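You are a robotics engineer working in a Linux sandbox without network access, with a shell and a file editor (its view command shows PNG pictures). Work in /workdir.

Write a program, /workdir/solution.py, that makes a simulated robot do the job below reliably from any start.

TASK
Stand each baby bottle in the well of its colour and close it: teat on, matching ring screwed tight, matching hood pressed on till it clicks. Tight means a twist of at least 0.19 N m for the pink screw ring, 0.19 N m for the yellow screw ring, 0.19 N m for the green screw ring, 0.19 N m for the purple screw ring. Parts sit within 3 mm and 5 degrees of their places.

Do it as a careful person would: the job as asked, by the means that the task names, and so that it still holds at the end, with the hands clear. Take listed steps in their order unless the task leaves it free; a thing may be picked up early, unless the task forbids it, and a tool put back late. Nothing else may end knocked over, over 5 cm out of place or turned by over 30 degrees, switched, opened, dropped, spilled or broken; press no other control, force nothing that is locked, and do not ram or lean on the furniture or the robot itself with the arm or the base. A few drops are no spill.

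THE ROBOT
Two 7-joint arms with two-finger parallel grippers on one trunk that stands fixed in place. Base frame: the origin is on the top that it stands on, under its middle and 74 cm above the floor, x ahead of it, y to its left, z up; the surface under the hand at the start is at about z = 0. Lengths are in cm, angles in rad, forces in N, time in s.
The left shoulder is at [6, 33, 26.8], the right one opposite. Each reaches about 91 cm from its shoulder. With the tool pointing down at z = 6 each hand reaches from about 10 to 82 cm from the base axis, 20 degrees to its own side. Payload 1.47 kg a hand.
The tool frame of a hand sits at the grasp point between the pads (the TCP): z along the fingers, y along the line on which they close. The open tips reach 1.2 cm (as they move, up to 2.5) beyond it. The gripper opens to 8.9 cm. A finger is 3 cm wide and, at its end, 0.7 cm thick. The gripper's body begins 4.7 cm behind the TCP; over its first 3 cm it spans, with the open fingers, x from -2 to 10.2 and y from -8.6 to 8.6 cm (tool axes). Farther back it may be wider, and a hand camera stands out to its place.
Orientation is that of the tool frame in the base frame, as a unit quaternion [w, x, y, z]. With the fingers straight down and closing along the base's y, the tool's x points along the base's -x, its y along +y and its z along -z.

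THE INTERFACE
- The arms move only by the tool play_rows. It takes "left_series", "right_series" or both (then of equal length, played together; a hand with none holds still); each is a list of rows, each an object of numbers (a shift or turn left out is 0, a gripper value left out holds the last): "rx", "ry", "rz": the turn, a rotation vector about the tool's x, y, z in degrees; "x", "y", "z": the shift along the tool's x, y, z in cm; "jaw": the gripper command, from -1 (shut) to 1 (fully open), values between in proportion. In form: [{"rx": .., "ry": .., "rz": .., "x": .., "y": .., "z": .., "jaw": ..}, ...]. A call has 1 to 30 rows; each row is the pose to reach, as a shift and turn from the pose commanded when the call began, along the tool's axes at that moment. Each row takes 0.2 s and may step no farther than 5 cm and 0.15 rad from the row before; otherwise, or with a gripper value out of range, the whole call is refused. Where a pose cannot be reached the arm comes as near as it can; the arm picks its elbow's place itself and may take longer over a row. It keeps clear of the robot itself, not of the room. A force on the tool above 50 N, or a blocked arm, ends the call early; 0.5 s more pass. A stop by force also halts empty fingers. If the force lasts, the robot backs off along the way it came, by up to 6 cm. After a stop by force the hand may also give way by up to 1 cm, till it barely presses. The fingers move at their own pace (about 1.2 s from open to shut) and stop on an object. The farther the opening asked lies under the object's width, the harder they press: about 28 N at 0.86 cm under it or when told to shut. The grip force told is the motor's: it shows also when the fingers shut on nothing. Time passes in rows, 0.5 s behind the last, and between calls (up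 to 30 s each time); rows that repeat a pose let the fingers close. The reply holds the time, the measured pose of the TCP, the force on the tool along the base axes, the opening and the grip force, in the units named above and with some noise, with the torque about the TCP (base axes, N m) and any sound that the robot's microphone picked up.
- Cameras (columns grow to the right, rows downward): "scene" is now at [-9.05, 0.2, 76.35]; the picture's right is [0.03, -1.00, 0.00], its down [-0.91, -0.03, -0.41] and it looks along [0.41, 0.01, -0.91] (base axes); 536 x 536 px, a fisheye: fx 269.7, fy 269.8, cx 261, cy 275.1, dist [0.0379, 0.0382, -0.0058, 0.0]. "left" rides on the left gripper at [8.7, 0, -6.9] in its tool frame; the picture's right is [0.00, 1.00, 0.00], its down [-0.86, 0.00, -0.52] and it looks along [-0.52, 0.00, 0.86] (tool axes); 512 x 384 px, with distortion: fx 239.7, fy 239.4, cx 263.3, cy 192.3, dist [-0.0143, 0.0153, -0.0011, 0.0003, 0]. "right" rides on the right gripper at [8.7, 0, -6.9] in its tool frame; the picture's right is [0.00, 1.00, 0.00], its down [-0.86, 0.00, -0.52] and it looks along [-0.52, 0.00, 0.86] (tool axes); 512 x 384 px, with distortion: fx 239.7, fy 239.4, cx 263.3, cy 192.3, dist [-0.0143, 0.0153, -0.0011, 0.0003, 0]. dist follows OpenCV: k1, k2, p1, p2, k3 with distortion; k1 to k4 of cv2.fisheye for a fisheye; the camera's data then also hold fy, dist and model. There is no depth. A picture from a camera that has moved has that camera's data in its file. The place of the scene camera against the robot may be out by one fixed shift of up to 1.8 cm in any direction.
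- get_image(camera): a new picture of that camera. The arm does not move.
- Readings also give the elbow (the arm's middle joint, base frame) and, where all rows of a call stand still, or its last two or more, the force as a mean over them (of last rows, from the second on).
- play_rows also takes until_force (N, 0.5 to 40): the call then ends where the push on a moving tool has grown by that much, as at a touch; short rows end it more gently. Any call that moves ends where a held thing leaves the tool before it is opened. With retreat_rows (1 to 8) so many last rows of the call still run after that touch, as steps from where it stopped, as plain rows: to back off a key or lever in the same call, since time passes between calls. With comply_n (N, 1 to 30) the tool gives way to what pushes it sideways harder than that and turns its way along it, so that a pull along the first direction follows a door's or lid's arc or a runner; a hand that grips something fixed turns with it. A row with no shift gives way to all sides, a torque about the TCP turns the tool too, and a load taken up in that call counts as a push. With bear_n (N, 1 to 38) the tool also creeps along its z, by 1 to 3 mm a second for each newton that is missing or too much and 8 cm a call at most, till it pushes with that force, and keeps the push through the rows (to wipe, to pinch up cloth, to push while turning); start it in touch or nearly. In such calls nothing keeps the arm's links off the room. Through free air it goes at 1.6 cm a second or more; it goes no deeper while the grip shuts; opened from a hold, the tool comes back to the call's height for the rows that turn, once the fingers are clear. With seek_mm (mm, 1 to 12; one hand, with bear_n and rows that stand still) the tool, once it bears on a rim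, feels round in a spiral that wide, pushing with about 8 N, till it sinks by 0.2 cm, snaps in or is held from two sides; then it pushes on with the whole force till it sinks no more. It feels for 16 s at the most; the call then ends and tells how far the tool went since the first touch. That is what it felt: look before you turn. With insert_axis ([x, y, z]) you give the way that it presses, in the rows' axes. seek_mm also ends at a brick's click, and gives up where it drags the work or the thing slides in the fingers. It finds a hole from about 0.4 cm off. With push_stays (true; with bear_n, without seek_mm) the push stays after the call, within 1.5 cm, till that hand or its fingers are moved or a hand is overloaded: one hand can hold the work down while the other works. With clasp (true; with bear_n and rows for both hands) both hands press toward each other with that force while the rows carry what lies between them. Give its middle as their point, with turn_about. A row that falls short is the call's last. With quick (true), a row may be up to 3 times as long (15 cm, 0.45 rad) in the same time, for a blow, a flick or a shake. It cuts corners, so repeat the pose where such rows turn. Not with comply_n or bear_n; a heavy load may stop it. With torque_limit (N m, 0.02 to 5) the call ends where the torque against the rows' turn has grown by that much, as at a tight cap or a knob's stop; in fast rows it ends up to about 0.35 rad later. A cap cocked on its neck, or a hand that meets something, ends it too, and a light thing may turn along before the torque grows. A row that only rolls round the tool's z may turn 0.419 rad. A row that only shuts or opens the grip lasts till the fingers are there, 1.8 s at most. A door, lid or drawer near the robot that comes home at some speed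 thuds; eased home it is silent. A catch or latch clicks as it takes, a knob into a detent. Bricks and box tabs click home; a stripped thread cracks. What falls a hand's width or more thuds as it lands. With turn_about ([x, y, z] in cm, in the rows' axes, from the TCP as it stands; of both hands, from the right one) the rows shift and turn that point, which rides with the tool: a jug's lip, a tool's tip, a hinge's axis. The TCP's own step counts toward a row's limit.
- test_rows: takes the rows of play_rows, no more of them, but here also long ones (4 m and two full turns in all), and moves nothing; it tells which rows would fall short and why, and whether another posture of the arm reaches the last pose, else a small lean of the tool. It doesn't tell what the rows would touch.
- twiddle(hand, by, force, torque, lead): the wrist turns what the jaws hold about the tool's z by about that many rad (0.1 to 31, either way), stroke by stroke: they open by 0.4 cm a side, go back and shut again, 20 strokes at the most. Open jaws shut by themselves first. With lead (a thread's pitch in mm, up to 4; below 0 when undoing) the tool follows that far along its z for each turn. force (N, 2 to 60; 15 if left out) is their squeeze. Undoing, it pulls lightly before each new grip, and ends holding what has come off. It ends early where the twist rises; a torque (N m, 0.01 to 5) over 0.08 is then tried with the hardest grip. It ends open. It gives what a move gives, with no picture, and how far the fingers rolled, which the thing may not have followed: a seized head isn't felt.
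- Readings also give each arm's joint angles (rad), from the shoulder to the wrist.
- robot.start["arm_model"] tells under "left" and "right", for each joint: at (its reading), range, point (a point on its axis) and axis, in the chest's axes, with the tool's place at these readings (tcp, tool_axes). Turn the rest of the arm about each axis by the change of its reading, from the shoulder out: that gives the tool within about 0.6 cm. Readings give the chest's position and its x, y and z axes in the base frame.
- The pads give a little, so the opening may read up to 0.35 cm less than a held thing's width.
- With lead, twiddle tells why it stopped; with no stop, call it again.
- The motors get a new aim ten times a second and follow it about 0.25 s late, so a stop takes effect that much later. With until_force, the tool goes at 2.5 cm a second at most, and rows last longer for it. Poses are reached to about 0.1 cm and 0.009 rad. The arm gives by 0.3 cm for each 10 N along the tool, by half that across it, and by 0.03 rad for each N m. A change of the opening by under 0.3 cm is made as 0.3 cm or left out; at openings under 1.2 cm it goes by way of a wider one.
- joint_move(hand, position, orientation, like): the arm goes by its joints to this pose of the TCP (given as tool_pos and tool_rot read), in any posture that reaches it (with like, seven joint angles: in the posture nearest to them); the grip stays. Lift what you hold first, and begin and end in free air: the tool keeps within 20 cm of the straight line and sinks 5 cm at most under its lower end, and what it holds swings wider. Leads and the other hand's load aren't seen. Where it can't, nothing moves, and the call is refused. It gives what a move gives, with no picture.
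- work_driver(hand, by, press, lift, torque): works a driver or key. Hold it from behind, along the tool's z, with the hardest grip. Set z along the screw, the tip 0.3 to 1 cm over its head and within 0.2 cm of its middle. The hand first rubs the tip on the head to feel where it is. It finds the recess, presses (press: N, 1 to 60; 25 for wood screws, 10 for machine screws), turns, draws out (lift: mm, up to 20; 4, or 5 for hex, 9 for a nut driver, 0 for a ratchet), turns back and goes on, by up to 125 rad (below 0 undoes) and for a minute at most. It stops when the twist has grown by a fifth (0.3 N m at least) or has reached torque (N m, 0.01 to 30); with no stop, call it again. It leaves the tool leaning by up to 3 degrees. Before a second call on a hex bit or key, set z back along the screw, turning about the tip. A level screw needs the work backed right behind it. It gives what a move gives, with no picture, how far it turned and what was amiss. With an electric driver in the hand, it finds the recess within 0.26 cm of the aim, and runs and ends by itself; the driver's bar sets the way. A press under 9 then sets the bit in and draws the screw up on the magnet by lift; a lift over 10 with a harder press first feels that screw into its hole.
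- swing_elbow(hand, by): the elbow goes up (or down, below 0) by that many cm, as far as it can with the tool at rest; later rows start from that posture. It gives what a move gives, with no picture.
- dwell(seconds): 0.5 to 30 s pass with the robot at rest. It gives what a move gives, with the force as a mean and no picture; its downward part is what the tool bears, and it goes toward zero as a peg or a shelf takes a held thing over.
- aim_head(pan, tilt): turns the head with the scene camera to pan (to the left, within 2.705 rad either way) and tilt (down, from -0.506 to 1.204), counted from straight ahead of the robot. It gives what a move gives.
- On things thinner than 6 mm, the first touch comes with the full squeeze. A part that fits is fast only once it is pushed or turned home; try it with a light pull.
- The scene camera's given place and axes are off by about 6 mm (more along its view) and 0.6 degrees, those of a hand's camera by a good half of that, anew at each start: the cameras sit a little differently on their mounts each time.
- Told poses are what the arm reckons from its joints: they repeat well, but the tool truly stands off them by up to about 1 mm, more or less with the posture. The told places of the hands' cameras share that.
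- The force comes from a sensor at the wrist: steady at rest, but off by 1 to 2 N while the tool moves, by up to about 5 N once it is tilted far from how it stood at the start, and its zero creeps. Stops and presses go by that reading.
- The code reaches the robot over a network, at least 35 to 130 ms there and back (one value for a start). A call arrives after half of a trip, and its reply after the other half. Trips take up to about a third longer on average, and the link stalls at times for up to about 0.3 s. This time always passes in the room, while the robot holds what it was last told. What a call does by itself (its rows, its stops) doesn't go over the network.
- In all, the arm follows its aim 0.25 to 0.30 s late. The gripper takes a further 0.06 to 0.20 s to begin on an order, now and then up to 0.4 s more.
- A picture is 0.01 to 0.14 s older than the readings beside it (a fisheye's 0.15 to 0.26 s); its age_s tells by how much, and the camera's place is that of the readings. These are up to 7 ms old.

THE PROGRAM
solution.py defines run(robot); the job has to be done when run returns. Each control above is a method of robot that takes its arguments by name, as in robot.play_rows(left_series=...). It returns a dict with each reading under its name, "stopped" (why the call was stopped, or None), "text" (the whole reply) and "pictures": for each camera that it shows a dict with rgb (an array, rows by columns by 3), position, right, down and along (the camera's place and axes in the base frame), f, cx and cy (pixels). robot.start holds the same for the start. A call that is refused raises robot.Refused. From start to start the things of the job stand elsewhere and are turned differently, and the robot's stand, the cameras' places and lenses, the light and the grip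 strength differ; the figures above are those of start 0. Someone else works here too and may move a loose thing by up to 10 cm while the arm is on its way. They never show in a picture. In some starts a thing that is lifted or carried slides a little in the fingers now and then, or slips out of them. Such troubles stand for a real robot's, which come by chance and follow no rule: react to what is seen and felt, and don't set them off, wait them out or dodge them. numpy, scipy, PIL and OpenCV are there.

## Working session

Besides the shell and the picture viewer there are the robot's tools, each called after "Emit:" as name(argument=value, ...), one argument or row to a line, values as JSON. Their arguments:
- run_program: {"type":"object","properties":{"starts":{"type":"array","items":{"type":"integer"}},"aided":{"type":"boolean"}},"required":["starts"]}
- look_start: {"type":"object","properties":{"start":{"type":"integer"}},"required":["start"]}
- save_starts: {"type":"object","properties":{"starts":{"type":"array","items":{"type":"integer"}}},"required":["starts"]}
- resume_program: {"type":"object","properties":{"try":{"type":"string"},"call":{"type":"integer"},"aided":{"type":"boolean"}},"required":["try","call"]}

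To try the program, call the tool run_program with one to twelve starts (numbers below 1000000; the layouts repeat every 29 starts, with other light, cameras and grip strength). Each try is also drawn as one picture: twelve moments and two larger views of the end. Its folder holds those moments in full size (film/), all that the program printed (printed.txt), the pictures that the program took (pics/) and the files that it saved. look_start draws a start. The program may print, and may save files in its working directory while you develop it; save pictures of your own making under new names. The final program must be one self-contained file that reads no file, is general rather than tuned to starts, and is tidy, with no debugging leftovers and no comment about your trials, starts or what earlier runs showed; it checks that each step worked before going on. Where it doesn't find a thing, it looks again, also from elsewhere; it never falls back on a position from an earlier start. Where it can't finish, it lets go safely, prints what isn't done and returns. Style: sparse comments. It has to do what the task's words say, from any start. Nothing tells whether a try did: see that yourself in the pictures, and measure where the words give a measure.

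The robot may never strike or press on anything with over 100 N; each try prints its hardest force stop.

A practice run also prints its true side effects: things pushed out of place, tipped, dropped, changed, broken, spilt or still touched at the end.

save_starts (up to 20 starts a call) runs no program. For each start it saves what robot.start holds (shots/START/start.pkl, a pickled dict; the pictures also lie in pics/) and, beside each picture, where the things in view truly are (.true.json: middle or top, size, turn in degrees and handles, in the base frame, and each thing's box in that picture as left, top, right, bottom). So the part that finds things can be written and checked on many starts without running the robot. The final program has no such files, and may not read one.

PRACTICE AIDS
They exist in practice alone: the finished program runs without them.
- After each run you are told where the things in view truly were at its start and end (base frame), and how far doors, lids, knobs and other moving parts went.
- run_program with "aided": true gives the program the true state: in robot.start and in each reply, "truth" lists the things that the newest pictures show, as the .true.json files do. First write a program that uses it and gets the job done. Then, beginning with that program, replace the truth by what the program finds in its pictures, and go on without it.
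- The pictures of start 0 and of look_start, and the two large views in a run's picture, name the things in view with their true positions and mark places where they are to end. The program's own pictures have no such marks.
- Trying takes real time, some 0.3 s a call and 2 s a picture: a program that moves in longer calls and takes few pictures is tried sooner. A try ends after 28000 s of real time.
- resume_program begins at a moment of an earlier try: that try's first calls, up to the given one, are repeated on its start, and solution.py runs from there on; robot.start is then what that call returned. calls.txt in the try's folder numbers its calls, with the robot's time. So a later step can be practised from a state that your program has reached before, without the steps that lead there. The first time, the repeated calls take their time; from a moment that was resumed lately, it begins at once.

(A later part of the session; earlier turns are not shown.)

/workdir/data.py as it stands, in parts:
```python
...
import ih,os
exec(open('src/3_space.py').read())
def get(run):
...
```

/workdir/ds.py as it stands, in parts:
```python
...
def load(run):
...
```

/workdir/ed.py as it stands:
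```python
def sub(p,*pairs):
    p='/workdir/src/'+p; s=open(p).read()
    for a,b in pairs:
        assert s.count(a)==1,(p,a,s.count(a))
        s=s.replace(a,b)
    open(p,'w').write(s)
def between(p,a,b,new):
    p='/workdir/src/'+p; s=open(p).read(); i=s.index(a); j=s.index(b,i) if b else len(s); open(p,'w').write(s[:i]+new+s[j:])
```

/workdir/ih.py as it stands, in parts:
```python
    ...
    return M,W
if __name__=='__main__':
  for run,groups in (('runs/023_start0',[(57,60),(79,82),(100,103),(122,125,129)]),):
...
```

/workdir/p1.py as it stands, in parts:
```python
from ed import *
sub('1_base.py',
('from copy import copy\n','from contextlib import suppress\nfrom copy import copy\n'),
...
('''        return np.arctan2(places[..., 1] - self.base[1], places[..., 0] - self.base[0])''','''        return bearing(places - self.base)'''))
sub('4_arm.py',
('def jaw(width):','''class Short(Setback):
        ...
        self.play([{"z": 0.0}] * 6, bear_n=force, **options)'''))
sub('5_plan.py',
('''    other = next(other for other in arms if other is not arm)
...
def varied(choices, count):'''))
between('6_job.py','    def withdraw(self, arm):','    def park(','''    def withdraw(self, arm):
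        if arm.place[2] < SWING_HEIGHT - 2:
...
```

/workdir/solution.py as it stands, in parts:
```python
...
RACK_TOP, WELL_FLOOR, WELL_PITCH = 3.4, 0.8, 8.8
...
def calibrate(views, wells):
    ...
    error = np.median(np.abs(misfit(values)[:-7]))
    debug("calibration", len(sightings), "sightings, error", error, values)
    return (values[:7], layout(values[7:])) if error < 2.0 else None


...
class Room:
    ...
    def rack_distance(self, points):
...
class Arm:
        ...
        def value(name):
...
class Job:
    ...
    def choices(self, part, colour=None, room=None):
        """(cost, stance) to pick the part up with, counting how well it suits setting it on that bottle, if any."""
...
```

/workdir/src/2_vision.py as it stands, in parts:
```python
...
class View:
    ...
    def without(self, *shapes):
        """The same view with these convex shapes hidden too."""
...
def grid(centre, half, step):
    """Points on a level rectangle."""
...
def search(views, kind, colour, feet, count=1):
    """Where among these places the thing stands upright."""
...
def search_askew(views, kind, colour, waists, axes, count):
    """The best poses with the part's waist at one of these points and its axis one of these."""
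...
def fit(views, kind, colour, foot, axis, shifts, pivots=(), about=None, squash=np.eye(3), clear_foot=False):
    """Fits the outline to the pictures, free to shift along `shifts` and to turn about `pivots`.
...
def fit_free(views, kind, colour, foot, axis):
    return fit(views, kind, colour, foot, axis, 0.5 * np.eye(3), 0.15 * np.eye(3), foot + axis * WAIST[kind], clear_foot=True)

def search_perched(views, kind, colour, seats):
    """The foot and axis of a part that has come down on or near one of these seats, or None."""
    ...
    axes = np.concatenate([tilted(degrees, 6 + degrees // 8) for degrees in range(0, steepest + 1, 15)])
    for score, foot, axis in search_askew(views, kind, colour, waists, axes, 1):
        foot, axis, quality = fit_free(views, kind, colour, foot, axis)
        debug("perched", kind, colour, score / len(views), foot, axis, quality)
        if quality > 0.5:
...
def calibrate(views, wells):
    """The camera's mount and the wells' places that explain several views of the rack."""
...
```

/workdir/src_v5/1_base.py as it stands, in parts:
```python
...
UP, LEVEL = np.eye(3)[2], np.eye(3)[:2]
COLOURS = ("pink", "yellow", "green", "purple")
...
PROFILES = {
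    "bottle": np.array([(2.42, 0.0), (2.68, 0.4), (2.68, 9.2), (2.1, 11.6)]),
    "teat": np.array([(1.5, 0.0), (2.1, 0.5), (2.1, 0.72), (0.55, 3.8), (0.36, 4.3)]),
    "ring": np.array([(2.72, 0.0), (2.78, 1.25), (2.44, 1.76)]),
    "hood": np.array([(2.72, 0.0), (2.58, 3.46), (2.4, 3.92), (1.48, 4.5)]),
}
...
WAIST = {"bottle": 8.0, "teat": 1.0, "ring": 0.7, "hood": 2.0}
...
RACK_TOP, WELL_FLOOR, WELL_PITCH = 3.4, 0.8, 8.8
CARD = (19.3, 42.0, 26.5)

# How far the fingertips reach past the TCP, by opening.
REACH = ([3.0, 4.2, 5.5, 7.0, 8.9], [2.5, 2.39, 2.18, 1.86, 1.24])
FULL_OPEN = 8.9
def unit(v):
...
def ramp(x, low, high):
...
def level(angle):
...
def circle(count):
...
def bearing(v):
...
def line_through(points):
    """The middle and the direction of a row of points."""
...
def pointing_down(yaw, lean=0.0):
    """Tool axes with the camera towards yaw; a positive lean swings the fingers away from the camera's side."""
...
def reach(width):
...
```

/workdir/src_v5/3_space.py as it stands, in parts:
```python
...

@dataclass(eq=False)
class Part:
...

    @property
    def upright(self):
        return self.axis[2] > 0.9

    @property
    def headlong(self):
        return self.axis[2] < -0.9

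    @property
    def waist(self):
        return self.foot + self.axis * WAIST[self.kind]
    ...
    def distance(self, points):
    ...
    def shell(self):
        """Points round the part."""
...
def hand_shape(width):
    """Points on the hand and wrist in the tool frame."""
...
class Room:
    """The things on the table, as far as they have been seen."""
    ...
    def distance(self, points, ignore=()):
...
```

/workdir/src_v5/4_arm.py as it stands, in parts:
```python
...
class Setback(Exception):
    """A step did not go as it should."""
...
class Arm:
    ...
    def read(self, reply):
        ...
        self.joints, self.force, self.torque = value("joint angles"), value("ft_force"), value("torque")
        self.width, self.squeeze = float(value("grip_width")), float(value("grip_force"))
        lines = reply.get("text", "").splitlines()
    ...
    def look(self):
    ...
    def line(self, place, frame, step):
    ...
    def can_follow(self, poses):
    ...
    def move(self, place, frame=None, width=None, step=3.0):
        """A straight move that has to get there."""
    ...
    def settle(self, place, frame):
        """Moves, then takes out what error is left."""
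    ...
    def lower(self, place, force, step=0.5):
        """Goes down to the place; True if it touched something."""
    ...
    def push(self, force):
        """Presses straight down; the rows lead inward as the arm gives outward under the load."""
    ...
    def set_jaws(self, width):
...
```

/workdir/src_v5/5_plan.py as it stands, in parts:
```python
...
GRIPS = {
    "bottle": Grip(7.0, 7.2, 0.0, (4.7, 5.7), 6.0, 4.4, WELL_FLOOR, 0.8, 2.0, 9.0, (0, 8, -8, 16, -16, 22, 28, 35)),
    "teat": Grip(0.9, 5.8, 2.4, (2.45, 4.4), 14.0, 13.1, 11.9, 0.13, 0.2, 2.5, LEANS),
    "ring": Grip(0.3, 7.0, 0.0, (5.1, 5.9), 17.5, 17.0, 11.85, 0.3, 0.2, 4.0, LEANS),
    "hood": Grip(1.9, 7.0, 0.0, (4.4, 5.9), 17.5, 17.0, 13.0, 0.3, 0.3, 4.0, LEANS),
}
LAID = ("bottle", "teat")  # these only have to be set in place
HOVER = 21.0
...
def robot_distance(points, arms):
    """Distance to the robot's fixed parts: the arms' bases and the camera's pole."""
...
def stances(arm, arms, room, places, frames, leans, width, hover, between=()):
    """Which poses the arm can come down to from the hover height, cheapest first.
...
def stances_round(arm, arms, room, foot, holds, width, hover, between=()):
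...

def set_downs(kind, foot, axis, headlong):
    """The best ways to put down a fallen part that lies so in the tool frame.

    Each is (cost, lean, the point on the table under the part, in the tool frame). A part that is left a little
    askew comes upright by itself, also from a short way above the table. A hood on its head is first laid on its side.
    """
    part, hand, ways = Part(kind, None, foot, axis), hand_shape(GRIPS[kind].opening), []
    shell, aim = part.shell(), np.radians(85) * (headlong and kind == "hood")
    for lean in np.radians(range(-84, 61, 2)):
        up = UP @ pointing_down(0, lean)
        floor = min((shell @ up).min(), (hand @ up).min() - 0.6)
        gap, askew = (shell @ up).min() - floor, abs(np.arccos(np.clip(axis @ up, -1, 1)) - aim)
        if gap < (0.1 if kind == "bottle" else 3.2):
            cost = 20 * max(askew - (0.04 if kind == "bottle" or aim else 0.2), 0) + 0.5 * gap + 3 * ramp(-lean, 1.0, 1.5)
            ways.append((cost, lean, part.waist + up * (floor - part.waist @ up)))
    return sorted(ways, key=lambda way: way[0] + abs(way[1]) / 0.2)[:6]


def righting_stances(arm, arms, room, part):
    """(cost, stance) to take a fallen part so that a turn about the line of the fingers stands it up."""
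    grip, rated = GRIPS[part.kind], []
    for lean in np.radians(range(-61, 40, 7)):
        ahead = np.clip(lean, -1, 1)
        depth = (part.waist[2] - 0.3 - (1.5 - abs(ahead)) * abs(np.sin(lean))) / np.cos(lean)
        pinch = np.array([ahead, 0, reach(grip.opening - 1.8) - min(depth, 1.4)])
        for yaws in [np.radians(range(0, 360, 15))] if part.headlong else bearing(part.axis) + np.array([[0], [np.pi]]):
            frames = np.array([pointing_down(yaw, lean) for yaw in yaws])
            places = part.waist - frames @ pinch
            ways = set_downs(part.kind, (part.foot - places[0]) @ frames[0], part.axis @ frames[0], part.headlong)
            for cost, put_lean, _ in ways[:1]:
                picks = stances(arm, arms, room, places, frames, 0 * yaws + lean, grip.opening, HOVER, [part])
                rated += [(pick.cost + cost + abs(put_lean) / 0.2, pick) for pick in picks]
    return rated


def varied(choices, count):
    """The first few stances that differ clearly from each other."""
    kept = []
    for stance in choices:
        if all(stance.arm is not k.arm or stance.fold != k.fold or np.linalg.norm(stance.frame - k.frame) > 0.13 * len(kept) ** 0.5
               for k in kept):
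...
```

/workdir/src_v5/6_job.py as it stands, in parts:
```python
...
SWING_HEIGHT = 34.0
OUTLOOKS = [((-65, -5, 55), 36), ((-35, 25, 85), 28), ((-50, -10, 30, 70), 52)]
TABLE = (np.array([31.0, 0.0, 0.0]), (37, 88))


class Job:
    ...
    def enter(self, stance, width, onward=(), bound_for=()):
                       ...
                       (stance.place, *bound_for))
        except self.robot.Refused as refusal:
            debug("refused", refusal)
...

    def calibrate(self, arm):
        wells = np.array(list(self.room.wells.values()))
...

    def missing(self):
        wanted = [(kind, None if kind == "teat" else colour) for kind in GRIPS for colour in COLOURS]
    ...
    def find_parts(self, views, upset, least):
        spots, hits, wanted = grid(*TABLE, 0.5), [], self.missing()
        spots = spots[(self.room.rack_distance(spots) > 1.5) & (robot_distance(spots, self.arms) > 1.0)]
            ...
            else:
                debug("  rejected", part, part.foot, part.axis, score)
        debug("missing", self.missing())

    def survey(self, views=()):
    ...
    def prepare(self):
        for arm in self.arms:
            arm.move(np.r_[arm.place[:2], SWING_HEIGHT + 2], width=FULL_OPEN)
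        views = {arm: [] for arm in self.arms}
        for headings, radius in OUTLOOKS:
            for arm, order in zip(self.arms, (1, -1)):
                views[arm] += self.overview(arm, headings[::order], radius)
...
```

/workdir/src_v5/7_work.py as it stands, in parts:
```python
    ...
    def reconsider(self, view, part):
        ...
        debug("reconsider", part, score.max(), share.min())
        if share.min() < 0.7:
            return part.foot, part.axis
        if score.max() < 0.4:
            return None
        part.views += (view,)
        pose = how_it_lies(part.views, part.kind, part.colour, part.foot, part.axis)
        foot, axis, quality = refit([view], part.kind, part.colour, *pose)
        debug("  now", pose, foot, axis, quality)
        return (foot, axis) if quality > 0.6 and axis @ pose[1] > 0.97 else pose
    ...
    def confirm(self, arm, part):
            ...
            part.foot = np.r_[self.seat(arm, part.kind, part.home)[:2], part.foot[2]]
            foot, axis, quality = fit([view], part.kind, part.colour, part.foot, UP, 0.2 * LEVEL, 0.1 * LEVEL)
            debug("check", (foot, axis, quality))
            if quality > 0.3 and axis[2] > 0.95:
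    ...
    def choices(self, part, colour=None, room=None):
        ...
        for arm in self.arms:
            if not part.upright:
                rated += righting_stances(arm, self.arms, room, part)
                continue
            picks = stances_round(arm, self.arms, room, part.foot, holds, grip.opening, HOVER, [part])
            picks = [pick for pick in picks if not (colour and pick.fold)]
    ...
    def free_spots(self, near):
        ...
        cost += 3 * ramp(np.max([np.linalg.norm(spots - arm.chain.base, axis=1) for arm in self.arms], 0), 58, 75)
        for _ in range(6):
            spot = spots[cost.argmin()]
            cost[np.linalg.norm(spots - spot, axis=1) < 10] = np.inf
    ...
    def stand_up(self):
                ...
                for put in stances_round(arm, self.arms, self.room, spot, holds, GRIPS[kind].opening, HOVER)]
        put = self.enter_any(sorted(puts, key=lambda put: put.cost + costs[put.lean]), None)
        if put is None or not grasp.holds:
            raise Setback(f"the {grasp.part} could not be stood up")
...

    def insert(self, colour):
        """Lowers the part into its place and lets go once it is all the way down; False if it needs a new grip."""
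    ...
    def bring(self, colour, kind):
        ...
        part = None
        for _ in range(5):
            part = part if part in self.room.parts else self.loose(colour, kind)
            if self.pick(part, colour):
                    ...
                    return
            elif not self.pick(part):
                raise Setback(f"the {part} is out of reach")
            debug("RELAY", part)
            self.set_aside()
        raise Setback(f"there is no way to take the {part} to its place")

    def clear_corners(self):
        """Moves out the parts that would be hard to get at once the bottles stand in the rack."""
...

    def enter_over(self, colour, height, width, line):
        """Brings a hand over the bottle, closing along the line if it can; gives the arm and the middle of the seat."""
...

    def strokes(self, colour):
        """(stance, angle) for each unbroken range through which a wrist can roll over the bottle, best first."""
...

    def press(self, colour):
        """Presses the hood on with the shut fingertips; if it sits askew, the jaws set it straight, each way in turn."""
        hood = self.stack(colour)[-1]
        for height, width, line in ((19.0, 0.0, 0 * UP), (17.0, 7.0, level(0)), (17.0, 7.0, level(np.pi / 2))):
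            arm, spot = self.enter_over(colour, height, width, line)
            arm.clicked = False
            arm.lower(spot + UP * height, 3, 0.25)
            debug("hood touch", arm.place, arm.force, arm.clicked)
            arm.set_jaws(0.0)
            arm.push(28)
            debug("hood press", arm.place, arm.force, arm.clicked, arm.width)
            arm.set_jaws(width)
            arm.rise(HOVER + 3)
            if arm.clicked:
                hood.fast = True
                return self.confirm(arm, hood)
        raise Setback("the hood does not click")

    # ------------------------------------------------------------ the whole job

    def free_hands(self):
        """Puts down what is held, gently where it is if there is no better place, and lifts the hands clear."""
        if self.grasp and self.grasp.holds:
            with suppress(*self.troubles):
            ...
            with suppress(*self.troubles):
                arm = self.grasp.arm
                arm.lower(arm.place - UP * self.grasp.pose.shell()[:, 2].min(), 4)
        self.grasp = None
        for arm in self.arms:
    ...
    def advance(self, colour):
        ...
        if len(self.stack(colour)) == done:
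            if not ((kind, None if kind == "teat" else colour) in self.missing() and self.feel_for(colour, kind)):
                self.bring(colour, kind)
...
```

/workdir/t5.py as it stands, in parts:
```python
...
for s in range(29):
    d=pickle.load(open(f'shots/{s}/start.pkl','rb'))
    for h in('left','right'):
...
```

View /workdir/v/q.png

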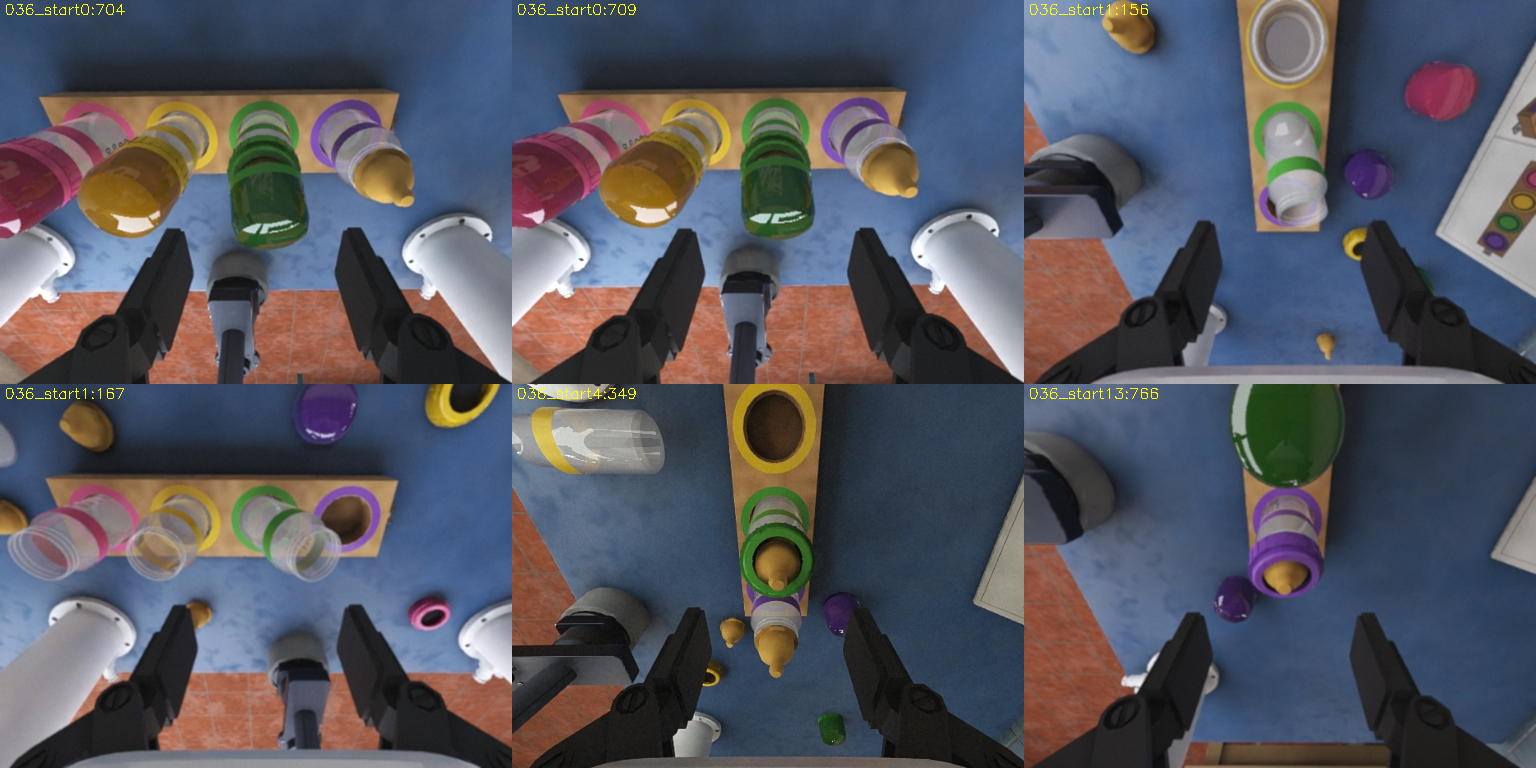

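```bash
cd /workdir; sed -i 's/foot + axis \* WAIST\[kind\], clear_foot=True)/foot + axis * WAIST[kind])/' src/2_vision.py; cat > t12.py <<'E'
from vt import *
import sys,time,re,vt
exec(open('src/3_space.py').read().replace('@dataclass(eq=False)','@dataclass(eq=False)'))
def debug(*a): global DBG; DBG=a
vt.debug=debug
C={}
def setup(run):
    if run in C: return C[run]
    d,first,L,P,g=views_of('runs/'+run); cal={}
    for side in ('left','right'):
        cv=[mk(e,g,np.zeros(7)) for j,e in P.items() if j<46 and e['side']==side and e['tool'][0][2]<31]
        wells={c:search(cv,'well',c,grid(np.array([25,0,RACK_TOP]),(8,35),0.5))[0][1] for c in COLOURS}
        cal[side]=calibrate(cv,wells)
    C[run]=P,g,cal; return C[run]
def test(run,idx,colour,kind,mask=0):
    global DBG
    P,g,cal=setup(run)
    near=[P[i] for i in idx]
    vs=[mk(e,g,cal[e['side']][0]) for e in near]
    seat=np.r_[cal['left'][1][colour][:2],{'bottle':0.8,'teat':11.9,'ring':11.85,'hood':13}[kind]]
    if mask==1: vs=[v.without(Part('ring',None,np.r_[seat[:2],11.3]).shell()) for v in vs]
    if mask==2: vs=[v.without(Part('ring',None,np.r_[seat[:2],11.3]).shell(),Part('bottle',None,np.r_[seat[:2],0.8]).shell()) for v in vs]
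    t0=time.time(); DBG=None
    r=search_perched(vs,kind,None if kind=='teat' else colour,[seat])
    tr=[(t['centre'],t['tilt']) for t in near[0]['truth'] if kind in t['name'].split()[-1] and colour in t['name']]
    h=PROFILES[kind][-1,1]/2
    print(run,idx,mask,colour,kind,tr,'found',DBG and (round(float(DBG[3]),2),DBG[4]+DBG[5]*h,DBG[5],round(float(DBG[6]),2)),round(time.time()-t0,1))
if __name__=='__main__':
    for run,a,b in (('036_start0',700,1035),('036_start19',700,725),('036_start19',1200,1290)):
        P,g,cal=setup(run); print([(j,e['side'][0],tuple(np.round(e['tool'][0]).astype(int).tolist()),round(np.degrees(bearing(e['tool'][1][:,0])))) for j,e in P.items() if a<j<b and e['tool'][0][2]<30 and not 750<j<990])
    for m in (0,1,2):
        test('036_start0',[704,1011,1023],'green','hood',m)
        test('036_start19',[705,716,720,724],'pink','hood',m)
        test('036_start19',[1210,1222],'yellow','hood',m)
    test('036_start0',[151,163],'green','bottle')
    test('036_start1',[156,167],'green','bottle')
E
python3 t12.py 2>&1 | cut -c1-400
```

```text
[(704, 'l', (25, -4, 22), 0), (709, 'l', (25, -4, 23), 0), (715, 'l', (25, -4, 22), 0), (726, 'l', (25, -4, 22), -90), (738, 'l', (25, -4, 22), 0), (998, 'l', (25, -4, 22), 0), (1011, 'l', (25, -4, 22), -90), (1023, 'l', (25, -4, 22), 0)]
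[(705, 'l', (25, 3, 22), -90), (716, 'l', (25, 3, 22), 0), (720, 'l', (25, 3, 23), 0), (723, 'l', (35, 3, 23), 0)]
[(1210, 'r', (25, -5, 22), 90), (1222, 'l', (25, -5, 22), 0), (1251, 'r', (25, -5, 22), 30), (1262, 'r', (25, -5, 22), 90), (1275, 'l', (26, -5, 22), 0)]
036_start0 [704, 1011, 1023] 0 green hood [([23.3, -4.7, 14.7], 28)] found (0.22, array([23.45, -4.53, 14.92]), array([-0.55, -0.08,  0.83]), 0.47) 1.4
Traceback (most recent call last):
  File "/workdir/t12.py", line 33, in <module>
    test('036_start19',[705,716,720,724],'pink','hood',m)
    ~~~~^^^^^^^^^^^^^^^^^^^^^^^^^^^^^^^^^^^^^^^^^^^^^^^^^
  File "/workdir/t12.py", line 18, in test
    near=[P[i] for i in idx]
          ~^^^
KeyError: 724
```

```bash
cd /workdir; sed -i 's/716,720,724/716,723/' t12.py; python3 t12.py 2>&1 | tail -n +4| cut -c1-250
```

```text
036_start0 [704, 1011, 1023] 0 green hood [([23.3, -4.7, 14.7], 28)] found (0.22, array([23.45, -4.53, 14.92]), array([-0.55, -0.08,  0.83]), 0.47) 1.2
036_start19 [705, 716, 723] 0 pink hood [([25.4, 1.6, 14.8], 28)] found (0.32, array([25.39,  2.19, 15.18]), array([-0.65,  0.59,  0.48]), 0.49) 1.0
036_start19 [1210, 1222] 0 yellow hood [([26.5, -5.1, 14.7], 27)] found (0.22, array([26.47, -4.87, 14.94]), array([0.55, 0.13, 0.83]), 0.52) 0.6
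036_start0 [704, 1011, 1023] 1 green hood [([23.3, -4.7, 14.7], 28)] found (0.22, array([23.14, -4.05, 14.38]), array([ 0.37, -0.22,  0.9 ]), 0.58) 0.8
036_start19 [705, 716, 723] 1 pink hood [([25.4, 1.6, 14.8], 28)] found (0.22, array([25.3 ,  1.57, 15.09]), array([-0.09, -0.54,  0.84]), 0.77) 0.5
036_start19 [1210, 1222] 1 yellow hood [([26.5, -5.1, 14.7], 27)] found (0.07, array([26.47, -4.91, 14.97]), array([0.07, 0.49, 0.87]), 0.56) 0.1
036_start0 [704, 1011, 1023] 2 green hood [([23.3, -4.7, 14.7], 28)] found (0.22, array([23.15, -4.03, 14.41]), array([ 0.37, -0.27,  0.89]), 0.57) 0.8
036_start19 [705, 716, 723] 2 pink hood [([25.4, 1.6, 14.8], 28)] found (0.25, array([25.3 ,  1.57, 15.12]), array([-0.08, -0.55,  0.83]), 0.83) 0.5
036_start19 [1210, 1222] 2 yellow hood [([26.5, -5.1, 14.7], 27)] found (0.07, array([26.42, -4.94, 14.8 ]), array([0.29, 0.44, 0.85]), 0.56) 0.1
036_start0 [151, 163] 0 green bottle [([25.1, -4.3, 6.6], 0)] found (0.25, array([24.98, -4.37,  7.2 ]), array([ 0.06, -0.03,  1.  ]), 0.75) 5.5
036_start1 [156, 167] 0 green bottle [([25.5, 4.0, 7.4], 24)] found (0.1, array([24.4 ,  4.05,  7.4 ]), array([ 0.32, -0.43,  0.85]), 0.53) 4.8
```

```bash
cd /workdir; python3 - <<'E'
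from ed import *
sub('3_space.py',
('''        return self.axis[2] > 0.9

''','''        return self.axis[2] > 0.98

'''),
('''    @property
    def waist(self):''','''    @property
    def perched(self):
        return self.shell()[:, 2].min() > 0.6

    @property
    def middle(self):
        return self.foot + self.axis * self.height / 2

    @property
    def waist(self):'''))
between('5_plan.py','def set_downs','def varied','''def set_downs(kind, foot, axis, headlong):
    """The best ways to put down a fallen part that lies so in the tool frame.

    Each is (cost, lean, the point on the table under the part, in the tool frame). A part that is left a little
    askew comes upright by itself, also from a short way above the table. A hood on its head is first laid on its side,
    and a bottle that can't be turned upright in this grip is laid down again.
    """
    part, hand, ways = Part(kind, None, foot, axis), hand_shape(GRIPS[kind].opening), []
    shell = part.shell()
    for lean in np.radians(range(-84, 61, 2)):
        up = UP @ pointing_down(0, lean)
        floor = min((shell @ up).min(), (hand @ up).min() - (0.2 if kind == "bottle" else 0.6))
        gap, tilt = (shell @ up).min() - floor, np.arccos(np.clip(axis @ up, -1, 1))
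        if kind == "bottle":
            cost = 20 * max(tilt - 0.04, 0) if tilt < 0.15 else 14.0 if abs(tilt - np.pi / 2) < 0.04 else np.inf
        else:
            cost = 20 * max(abs(tilt - 1.48) - 0.04 if headlong and kind == "hood" else tilt - 0.2, 0)
        if gap < (0.3 if kind == "bottle" else 3.2) and cost < np.inf:
            ways.append((cost + 0.5 * gap + 3 * ramp(-lean, 1.0, 1.5), lean, part.middle + up * (floor - part.middle @ up)))
    return sorted(ways, key=lambda way: way[0] + abs(way[1]) / 0.2)[:6]


def righting_stances(arm, arms, room, part, point, floor):
    """(cost, stance) to take a fallen part at this point so that a turn about the line of the fingers stands it up.

    The fingertips stay above the floor.
    """
    grip, rated = GRIPS[part.kind], []
    for lean in np.radians(range(-63, 40, 7)):
        ahead = np.clip(lean, -1, 1)
        depth = (point[2] - floor - (1.5 - abs(ahead)) * abs(np.sin(lean))) / np.cos(lean)
        pinch = np.array([ahead, 0, reach(grip.opening - 1.8) - min(depth, 1.4)])
        for yaws in [np.radians(range(0, 360, 15))] if part.headlong else bearing(part.axis) + np.array([[0], [np.pi]]):
            frames = np.array([pointing_down(yaw, lean) for yaw in yaws])
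            places = point - frames @ pinch
            ways = set_downs(part.kind, (part.foot - places[0]) @ frames[0], part.axis @ frames[0], part.headlong)
            for cost, put_lean, _ in ways[:1] if depth > -1.3 else []:
                picks = stances(arm, arms, room, places, frames, 0 * yaws + lean, grip.opening, HOVER, [part])
                rated += [(pick.cost + cost + abs(put_lean) / 0.2 + 8 * bool(pick.fold), pick) for pick in picks]
    return rated


def righting_choices(arms, room, part):
    """The part is taken by its waist or else farther down, and from higher up where it lies against the rack."""
    for floor in (0.3, RACK_TOP + 0.2):
        for height in (WAIST[part.kind], 5.5, 2.5)[:3 if part.kind == "bottle" else 1]:
            rated = [entry for arm in arms
                     for entry in righting_stances(arm, arms, room, part, part.foot + part.axis * height, floor)]
            if rated:
                return sorted(rated, key=lambda entry: entry[0])
    return []


def nudges(arms, room, part):
    """(stance, stroke) for shut fingertips to push a cornered part towards open ground, best first."""
    rest, rated = Room([other for other in room.parts if other is not part], room.wells, room.card), []
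    tips = {lean: np.array([0, 0, reach(0)]) for lean in np.radians((0, 12, -12, 24, -24, -36))}

    def gap(points):
        return min(rest.distance(points).min(), robot_distance(points, arms).min())

    for way in circle(24):
        gaps = [gap(part.shell() + way * step) for step in (0, 2, 4, 6)]
        behind = np.r_[part.middle[:2], 1.4] - way * np.arange(2.0, 12.0, 0.3)[:, None]
        start = behind[np.argmax(part.distance(behind) > 2.2)]
        if min(gaps) > min(gaps[0], 0.5) - 0.4:
            for stance in [s for arm in arms for s in stances_round(arm, arms, room, start, tips, 0.0, HOVER)[:20]]:
                hand = stance.place + hand_shape(0.0) @ stance.frame.T
                if min(gap(hand + way * step) for step in (2, 4, 6, 7.5)) > 0.3:
                    rated.append((stance.cost - 3 * min(gaps[-1], 4), stance, 7.5 * way))
    return [entry[1:] for entry in sorted(rated, key=lambda entry: entry[0])]


''')
between('6_job.py','    def calibrate(self, arm):','    def missing','''    def look_round(self, arm, place, lowest, spread=0.0):
        """Views of a place from all sides, one after the other."""
        out = (place - arm.chain.base) * [1, 1, 0]
        spot, heading = arm.chain.base + unit(out) * np.clip(np.linalg.norm(out), 26 + spread, 48), bearing(out)
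        self.swing(arm, spot + UP * SWING_HEIGHT, pointing_down(heading - 2.3))
        for degrees, rise in ((-135, 0), (-45, 9), (45, 0), (135, 9), (90, 4), (0, 0), (-90, 4)):
            yaw = heading + np.radians(degrees)
            pose = spot + spread * level(yaw) + UP * (lowest + rise), pointing_down(yaw)
            if arm.can_follow(arm.line(*pose, 3.0)):
                arm.move(*pose, FULL_OPEN)
                yield arm.look()

    def calibrate(self, arm):
        views = []
        for view in self.look_round(arm, line_through(self.room.wells.values())[0], 20.0):
            views.append(view)
            result = calibrate(views, self.room.wells) if len(views) >= 4 else None
            if result:
                arm.mount, arm.wells = result
                return views
        raise Setback(f"the {arm.side} camera does not show the rack clearly")

''')
sub('6_job.py',
('spots, hits, wanted = grid(*TABLE, 0.5), [], self.missing()','spots, hits, wanted = grid(*(WHOLE_TABLE if upset else TABLE), 0.5), [], self.missing()'),
('''TABLE = (np.array([31.0, 0.0, 0.0]), (37, 88))''','''TABLE = (np.array([31.0, 0.0, 0.0]), (37, 88))
WHOLE_TABLE = (np.array([36.0, 0.0, 0.0]), (42, 88))'''))
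sub('7_work.py',
('''        part.views += (view,)
''','''        part.views += (view,)
        if part.perched:
            return part.foot, part.axis
'''),
('''        for arm in self.arms:
            if not part.upright:
                rated += righting_stances(arm, self.arms, room, part)
                continue
''','''        if not part.upright:
            return righting_choices(self.arms, room, part)
        for arm in self.arms:
'''),
('''        put = self.enter_any(sorted(puts, key=lambda put: put.cost + costs[put.lean]), None)
''','''        load = Part(kind, None, grasp.foot, grasp.axis).shell()
        puts = [put for put in puts if self.room.distance(put.place + load @ put.frame.T).min() > 1]
        # A part that is laid down is easiest to stand up next with its top towards the arm.
        puts.sort(key=lambda put: put.cost + costs[put.lean] + 4 * (put.frame @ grasp.axis) @ level(arm.chain.heading(put.place)))
        put = self.enter_any(puts, None)
'''),
('''            elif not self.pick(part):
                raise Setback(f"the {part} is out of reach")
''','''            elif not self.pick(part):
                self.nudge(part)
                continue
'''),
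('''    def insert(self, colour):''','''    def nudge(self, part):
        for stance, stroke in nudges(self.arms, self.room, part)[:12]:
            if self.enter(stance, 0.0, [(stance.place + stroke, stance.frame)]):
                arm = stance.arm
                debug("NUDGE", part, part.foot, arm.side, stance.place, stroke, np.degrees(stance.lean), stance.cost)
                if not arm.lower(stance.place, 5):
                    arm.lower(stance.place + stroke, 8)
                    arm.move(arm.aim - unit(stroke))
                arm.rise(HOVER)
                arm.set_jaws(FULL_OPEN)
                return self.survey()
        raise Setback(f"the {part} is out of reach")

    def insert(self, colour):'''),
('''    def clear_corners(self):''','''    def retrieve(self, colour, kind):
        """Looks whether a missing part has come down on the rack or its bottle, and takes it off if it sits askew."""
        well, stack, shade = self.room.wells[colour], self.stack(colour), None if kind == "teat" else colour
        arm = min(self.arms, key=lambda arm: abs(np.linalg.norm(well - arm.chain.base) - 42))
        views = [view.without(*(part.shell() for part in stack if part.kind == "ring"))
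                 for view in islice(self.look_round(arm, well, 25.0, 5.0), 4)]
        places = [other for other in COLOURS if not self.stack(other)] if kind == "bottle" else [colour]
        pose = search_perched(views, kind, shade, [self.seat(arm, kind, place) for place in places])
        if pose is None:
            return False
        part, seat = Part(kind, shade, *pose, views=tuple(views)), self.seat(arm, kind, colour)
        if np.linalg.norm((part.middle - seat)[:2]) < 0.5 and (kind == "hood" or part.axis[2] > 0.988):
            self.room.parts.append(Part(kind, shade, seat, home=colour, fast=kind in LAID))
            return True
        self.room.parts.append(part)
        if not self.pick(part):
            raise Setback(f"the {part} is out of reach")
        self.set_aside()
        if kind == "ring":
            self.room.parts.remove(stack[-1])  # the teat may have come along
        return True

    def clear_corners(self):'''),
('''self.missing() and self.feel_for(colour, kind)):''','''self.missing() and self.retrieve(colour, kind)):'''))
between('7_work.py','    def enter_over','    def strokes','')
between('7_work.py','    def press(self','    # ------------------------------------------------------------ the whole job','''    def press(self, colour):
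        """Presses the hood on with the shut fingertips."""
        hood = self.stack(colour)[-1]
        stance = self.enter_any(sorted(self.over_bottle(colour, 19.0, 0.0), key=lambda stance: stance.cost), 0.0)
        if stance is None:
            raise Setback(f"no hand gets at the {hood}")
        arm, spot = stance.arm, self.seat(stance.arm, "hood", colour) * [1, 1, 0]
        arm.set_jaws(0.0)
        arm.settle(spot + UP * arm.aim[2], stance.frame)
        arm.clicked = False
        arm.lower(spot + UP * 19.0, 3, 0.25)
        debug("hood touch", arm.place, arm.force, arm.clicked)
        arm.push(28)
        debug("hood press", arm.place, arm.force, arm.clicked, arm.width)
        hood.fast = arm.clicked
        arm.rise(HOVER + 3)
        arm.set_jaws(7.0)
        if not hood.fast:
            self.room.parts.remove(hood)
            raise Setback(f"the {hood} does not click")
        self.confirm(arm, hood)

''')
E
./mk.sh; grep -h "hood touch\|hood press" runs/033*/notes.txt | head -20; grep -c "hood press" runs/033*/notes.txt; grep -h "\] hood \[" runs/033*/notes.txt | awk '{print $(NF-4),$(NF-3)}' | sort | uniq -c | sort -rn | head
```

```text
runs/033_start10/notes.txt:0
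runs/033_start11/notes.txt:0
runs/033_start15/notes.txt:0
runs/033_start2/notes.txt:0
runs/033_start3/notes.txt:0
runs/033_start5/notes.txt:0
runs/033_start6/notes.txt:0
runs/033_start7/notes.txt:0
runs/033_start8/notes.txt:0
runs/033_start9/notes.txt:0
     20 False True
     13 True True
      5 True [
      1 True [-0.8
```

```bash
cd /workdir; python3 - <<'E'
from ed import *
sub('7_work.py',
('''        part.views += (view,)
        if part.perched:
            return part.foot, part.axis
''','''        part.views += (view,)
'''),
('''        if share.min() < 0.7:
''','''        if share.min() < 0.7 or part.perched:
'''),
('''        for _ in range(5):
            part = part if''','''        for _ in range(6):
            part = part if'''),
('''                arm = self.grasp.arm
                arm.lower(arm.place - UP * self.grasp.pose.shell()[:, 2].min(), 4)
''','''                self.lay_down()
'''),
('''        """Puts down what is held, gently where it is if there is no better place, and lifts the hands clear."""''',
 '''        """Puts down what is held and lifts the hands clear."""'''),
('''    def nudge(self, part):''','''    def lay_down(self):
        """Lowers the held part to the table as it hangs, at a free place if the hand gets to one."""
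        arm = self.grasp.arm
        self.withdraw(arm)
        pose = self.grasp.pose
        drop = UP * pose.shell()[:, 2].min()
        for place in (arm.place + spot - pose.spot for spot in self.free_spots(pose.spot)):
            if arm.can_follow(arm.line(place, arm.frame, 3.0) + [(place - drop, arm.frame)]):
                arm.move(place)
                break
        arm.lower(arm.place - drop, 4)

    def nudge(self, part):'''))
E
./mk.sh; for s in 4 16 12 18 17; do echo $s; grep -h "found .* bottle.*2\.7\|SETBACK" runs/036_start$s/live.txt | head -3 | cut -c1-120; done; cat data.py
```

```text
4
[78] SETBACK the yellow bottle did not get there: None 
[94] found yellow bottle [13.13 23.2   2.7 ] [-1.  0.  0.] 0.76
[94] SETBACK the yellow bottle is out of reach 
16
[81] SETBACK the yellow bottle did not get there: None 
[97] found yellow bottle [17.83 25.51  2.7 ] [-0.95 -0.32  0.  ] 0.90
[97] SETBACK the yellow bottle is out of reach 
12
[59] SETBACK the pink bottle did not get there: None 
[75] found pink bottle [32.5  12.39  2.7 ] [ 1.   -0.04  0.  ] 1.27
[75] SETBACK the pink bottle is out of reach 
18
[122] SETBACK the purple bottle did not get there: None 
[138] found purple bottle [41.76 30.6   2.7 ] [-0.98  0.19  0.  ] 0.73
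[138] SETBACK the purple bottle is out of reach 
17
[125] SETBACK the purple bottle did not get there: None 
[190] SETBACK no bottle was found 
[254] SETBACK no bottle was found 
from vt import *
import ih,os
exec(open('src/3_space.py').read())
def get(run):
    d,first,L,P,g=views_of('runs/'+run)
    f=d+'/mounts.pkl'
    if not os.path.exists(f): pickle.dump(ih.mounts(P,g),open(f,'wb'))
    M,W=pickle.load(open(f,'rb'))
    return P,g,M,W,L
def parts_of(e):
    out=[]
    for t in e['truth']:
        k,c=kind_of(t)
        if k in PROFILES:
            p=Part(k,c,foot_of(t)); p.tilt=t['tilt']; out.append(p)
    return out
def unhidden(v,p,parts,pts):
    ok=np.ones(len(pts),bool)
    s=np.linspace(.05,.97,30)[:,None,None]; rays=v.eye+(pts-v.eye)*s
    for q in parts:
        if q is not p: ok&=q.distance(rays).min(0)>0.3
    return ok
```

```bash
cd /workdir; cat > t13.py <<'E'
import time,pickle,re,numpy as np,solution as S
from solution import *
S.debug=lambda *a:None
def vec(s): return np.array(s.split(),float)
def setup(s,upto,gone):
    st=pickle.load(open(f'shots/{s}/start.pkl','rb'))
    class R: start=st; Refused=KeyError
    j=Job(R()); parts={}; n=0
    for l in open(f'runs/036_start{s}/live.txt'):
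        i=int(l[1:l.index(']')])
        if i>upto: break
        m=re.search(r'\] found (?:(\w+) )?(\w+) \[(.*?)\] \[(.*?)\]',l)
        if m:
            n+=1; parts[(m[1],m[2]) if m[1] else n]=Part(m[2],m[1],vec(m[3]),unit(vec(m[4])))
        if 'calibration' in l: v=vec(l[l.rindex('[')+1:l.rindex(']')])
    j.room.wells={c:np.r_[v[7:9],RACK_TOP]+level(v[9])*WELL_PITCH*(k-1.5) for k,c in enumerate(COLOURS)}
    j.room.parts=list(parts.values())
    return j,parts[gone]
for s,upto,c in ((4,94,'yellow'),(16,97,'yellow'),(12,75,'pink'),(18,138,'purple')):
    j,p=setup(s,upto,(c,'bottle'))
    t=time.time(); ch=j.choices(p)
    print(s,p.foot,p.axis,len(ch),round(time.time()-t,1),[(round(float(c),1),st.arm.side,int(st.fold),round(np.degrees(st.lean)),st.place.round(1).tolist()) for c,st in ch[:2]])
    print('   near',[(str(q),q.foot[:2].round().tolist()) for q in j.room.parts if q is not p and np.linalg.norm(q.spot-p.middle*[1,1,0])<11],'rack',j.room.rack_distance(p.shell()).min().round(1),'robot',robot_distance(p.shell(),j.arms).min().round(1))
    t=time.time(); nd=nudges(j.arms,j.room,p)
    print('   nudge',len(nd),round(time.time()-t,1),[(round(float(st.cost),1),st.arm.side,int(st.fold),round(np.degrees(st.lean)),st.place.round(1).tolist(),w.round(1).tolist()) for st,w in nd[:2]])
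E
python3 t13.py
```

```text
4 [13.13 23.2   2.7 ] [-1.  0.  0.] 0 1.9 []
   near [] rack 7.6 robot 1.0
   nudge 37 1.4 [(8.4, 'right', 0, 24, [15.6, 26.8, 3.7], [-6.5, -3.7, 0.0]), (8.4, 'right', 0, 24, [15.7, 27.0, 3.7], [-6.5, -3.7, 0.0])]
16 [17.83 25.51  2.7 ] [-0.95 -0.32  0.  ] 14 1.1 [(25.6, 'right', 0, 21, [15.4, 24.7, 3.6]), (25.6, 'right', 0, -28, [15.4, 24.7, 3.6])]
   near [] rack 2.1 robot 1.8
   nudge 5 0.9 [(9.2, 'right', 0, 24, [17.0, 30.2, 3.7], [-3.8, -6.5, 0.0]), (10.2, 'right', 0, 24, [17.1, 30.1, 3.7], [-3.8, -6.5, 0.0])]
12 [32.5  12.39  2.7 ] [ 1.   -0.04  0.  ] 7 1.8 [(21.3, 'left', 0, -14, [34.4, 12.3, 6.1]), (21.5, 'right', 0, -14, [34.4, 12.3, 6.1])]
   near [('green ring', [34.0, 7.0]), ('pink hood', [38.0, 18.0]), ('purple bottle', [42.0, 4.0])] rack 2.9 robot 25.8
   nudge 0 0.3 []
18 [41.76 30.6   2.7 ] [-0.98  0.19  0.  ] 5 1.8 [(21.0, 'left', 0, 14, [39.9, 31.0, 6.1]), (33.0, 'left', 1, -14, [39.9, 31.0, 6.1])]
   near [('purple hood', [36.0, 26.0]), ('teat', [44.0, 31.0]), ('pink hood', [34.0, 38.0])] rack 0.5 robot 17.7
   nudge 0 0.1 []
```

```bash
cd /workdir; python3 - <<'E'
from ed import *
sub('5_plan.py',
('''        if min(gaps) > min(gaps[0], 0.5) - 0.4:''','''        if min(gaps) > min(gaps[0], 0.5) - 0.4 and (part.shell() + 6 * way)[:, 0].min() > TABLE_EDGE:'''),
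('''rated.append((stance.cost - 3 * min(gaps[-1], 4), stance, 7.5 * way))''',
 '''rated.append((stance.cost - 3 * min(gaps[-1], 4) + 2 * way[0] * np.sign(start[0] - 35), stance, 7.5 * way))'''))
sub('1_base.py',('CARD = (19.3, 42.0, 26.5)\n','CARD = (19.3, 42.0, 26.5)\nTABLE_EDGE = -5.0\n'))
sub('6_job.py',('''            else:
                debug("  rejected", part, part.foot, part.axis, score)
''',''))
E
cat > tidy.py <<'E'
"""Builds the final solution.py: the sources without the debug calls."""
import ast,glob,builtins,sys
src=''.join(open(f).read() for f in sorted(glob.glob('/workdir/src/[1-9]_*.py')))
drop=set()
for n in ast.walk(ast.parse(src)):
    if isinstance(n,ast.Expr) and isinstance(n.value,ast.Call) and getattr(n.value.func,'id','')=='debug': drop|=set(range(n.lineno,n.end_lineno+1))
out=''.join(l for i,l in enumerate(src.splitlines(True),1) if i not in drop)
out=out.replace('Refused as refusal:','Refused:')
t=ast.parse(out)
loads={n.id for n in ast.walk(t) if isinstance(n,ast.Name) and isinstance(n.ctx,ast.Load)}|{n.attr for n in ast.walk(t) if isinstance(n,ast.Attribute) and isinstance(n.ctx,ast.Load)}
defined=set(dir(builtins))
for n in ast.walk(t):
    if isinstance(n,(ast.FunctionDef,ast.ClassDef)):
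        defined.add(n.name)
        if n.name not in loads and not n.name.startswith('__') and n.name!='run': print('unused',n.name)
    if isinstance(n,ast.alias):
        defined.add(n.asname or n.name)
        if (n.asname or n.name) not in loads: print('unused import',n.name)
    if isinstance(n,ast.arg): defined.add(n.arg)
    if isinstance(n,ast.ExceptHandler) and n.name: defined.add(n.name)
    if isinstance(n,ast.Name) and isinstance(n.ctx,ast.Store):
        defined.add(n.id)
        if n.id not in loads and n.id!='_': print('unused name',n.id,n.lineno)
    if isinstance(n,ast.Attribute) and isinstance(n.ctx,ast.Store) and n.attr not in loads: print('unused attr',n.attr,n.lineno)
    if isinstance(n,ast.FunctionDef):
        names=[x for x in ast.walk(n) if isinstance(x,ast.Name)]
        used={x.id for x in names if isinstance(x.ctx,ast.Load)}
        for v in ({x.id for x in names if isinstance(x.ctx,ast.Store)}|{a.arg for a in n.args.args})-used-{'_','self'}: print('unused local',v,'in',n.name)
print('undefined',{n.id for n in ast.walk(t) if isinstance(n,ast.Name)}-defined)
print('long lines',[i for i,l in enumerate(out.splitlines(),1) if len(l)>124],'lines',out.count('\n'))
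open('/workdir/solution.py','w').write(out.rstrip('\n')+'\n')
E
python3 tidy.py; python3 -c "import solution"; grep -n "debug\|_tb" solution.py
```

```text
unused local score in search_perched
unused local foot in confirm
unused attr squeeze 674
undefined set()
long lines [861, 907, 996, 1004, 1019, 1424, 1443, 1578, 1579] lines 1719
```

```bash
cd /workdir; python3 - <<'E'
from ed import *
sub('4_arm.py',('''self.width, self.squeeze = float(value("grip_width")), float(value("grip_force"))''','''self.width = float(value("grip_width"))'''))
sub('7_work.py',('''            foot, axis, quality = fit([view], part.kind, part.colour, part.foot, UP, 0.2 * LEVEL, 0.1 * LEVEL)
            debug("check", (foot, axis, quality))''','''            _, axis, quality = fit([view], part.kind, part.colour, part.foot, UP, 0.2 * LEVEL, 0.1 * LEVEL)
            debug("check", (_, axis, quality))'''))
sub('2_vision.py',('for score, foot, axis in search_askew(views, kind, colour, waists, axes, 1):','for _, foot, axis in search_askew(views, kind, colour, waists, axes, 1):'),('colour, score / len(views), foot','colour, _ / len(views), foot'))
E
python3 tidy.py; python3 -c "import solution"
```

```text
undefined set()
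long lines [861, 907, 996, 1004, 1019, 1424, 1443, 1578, 1579] lines 1719
```

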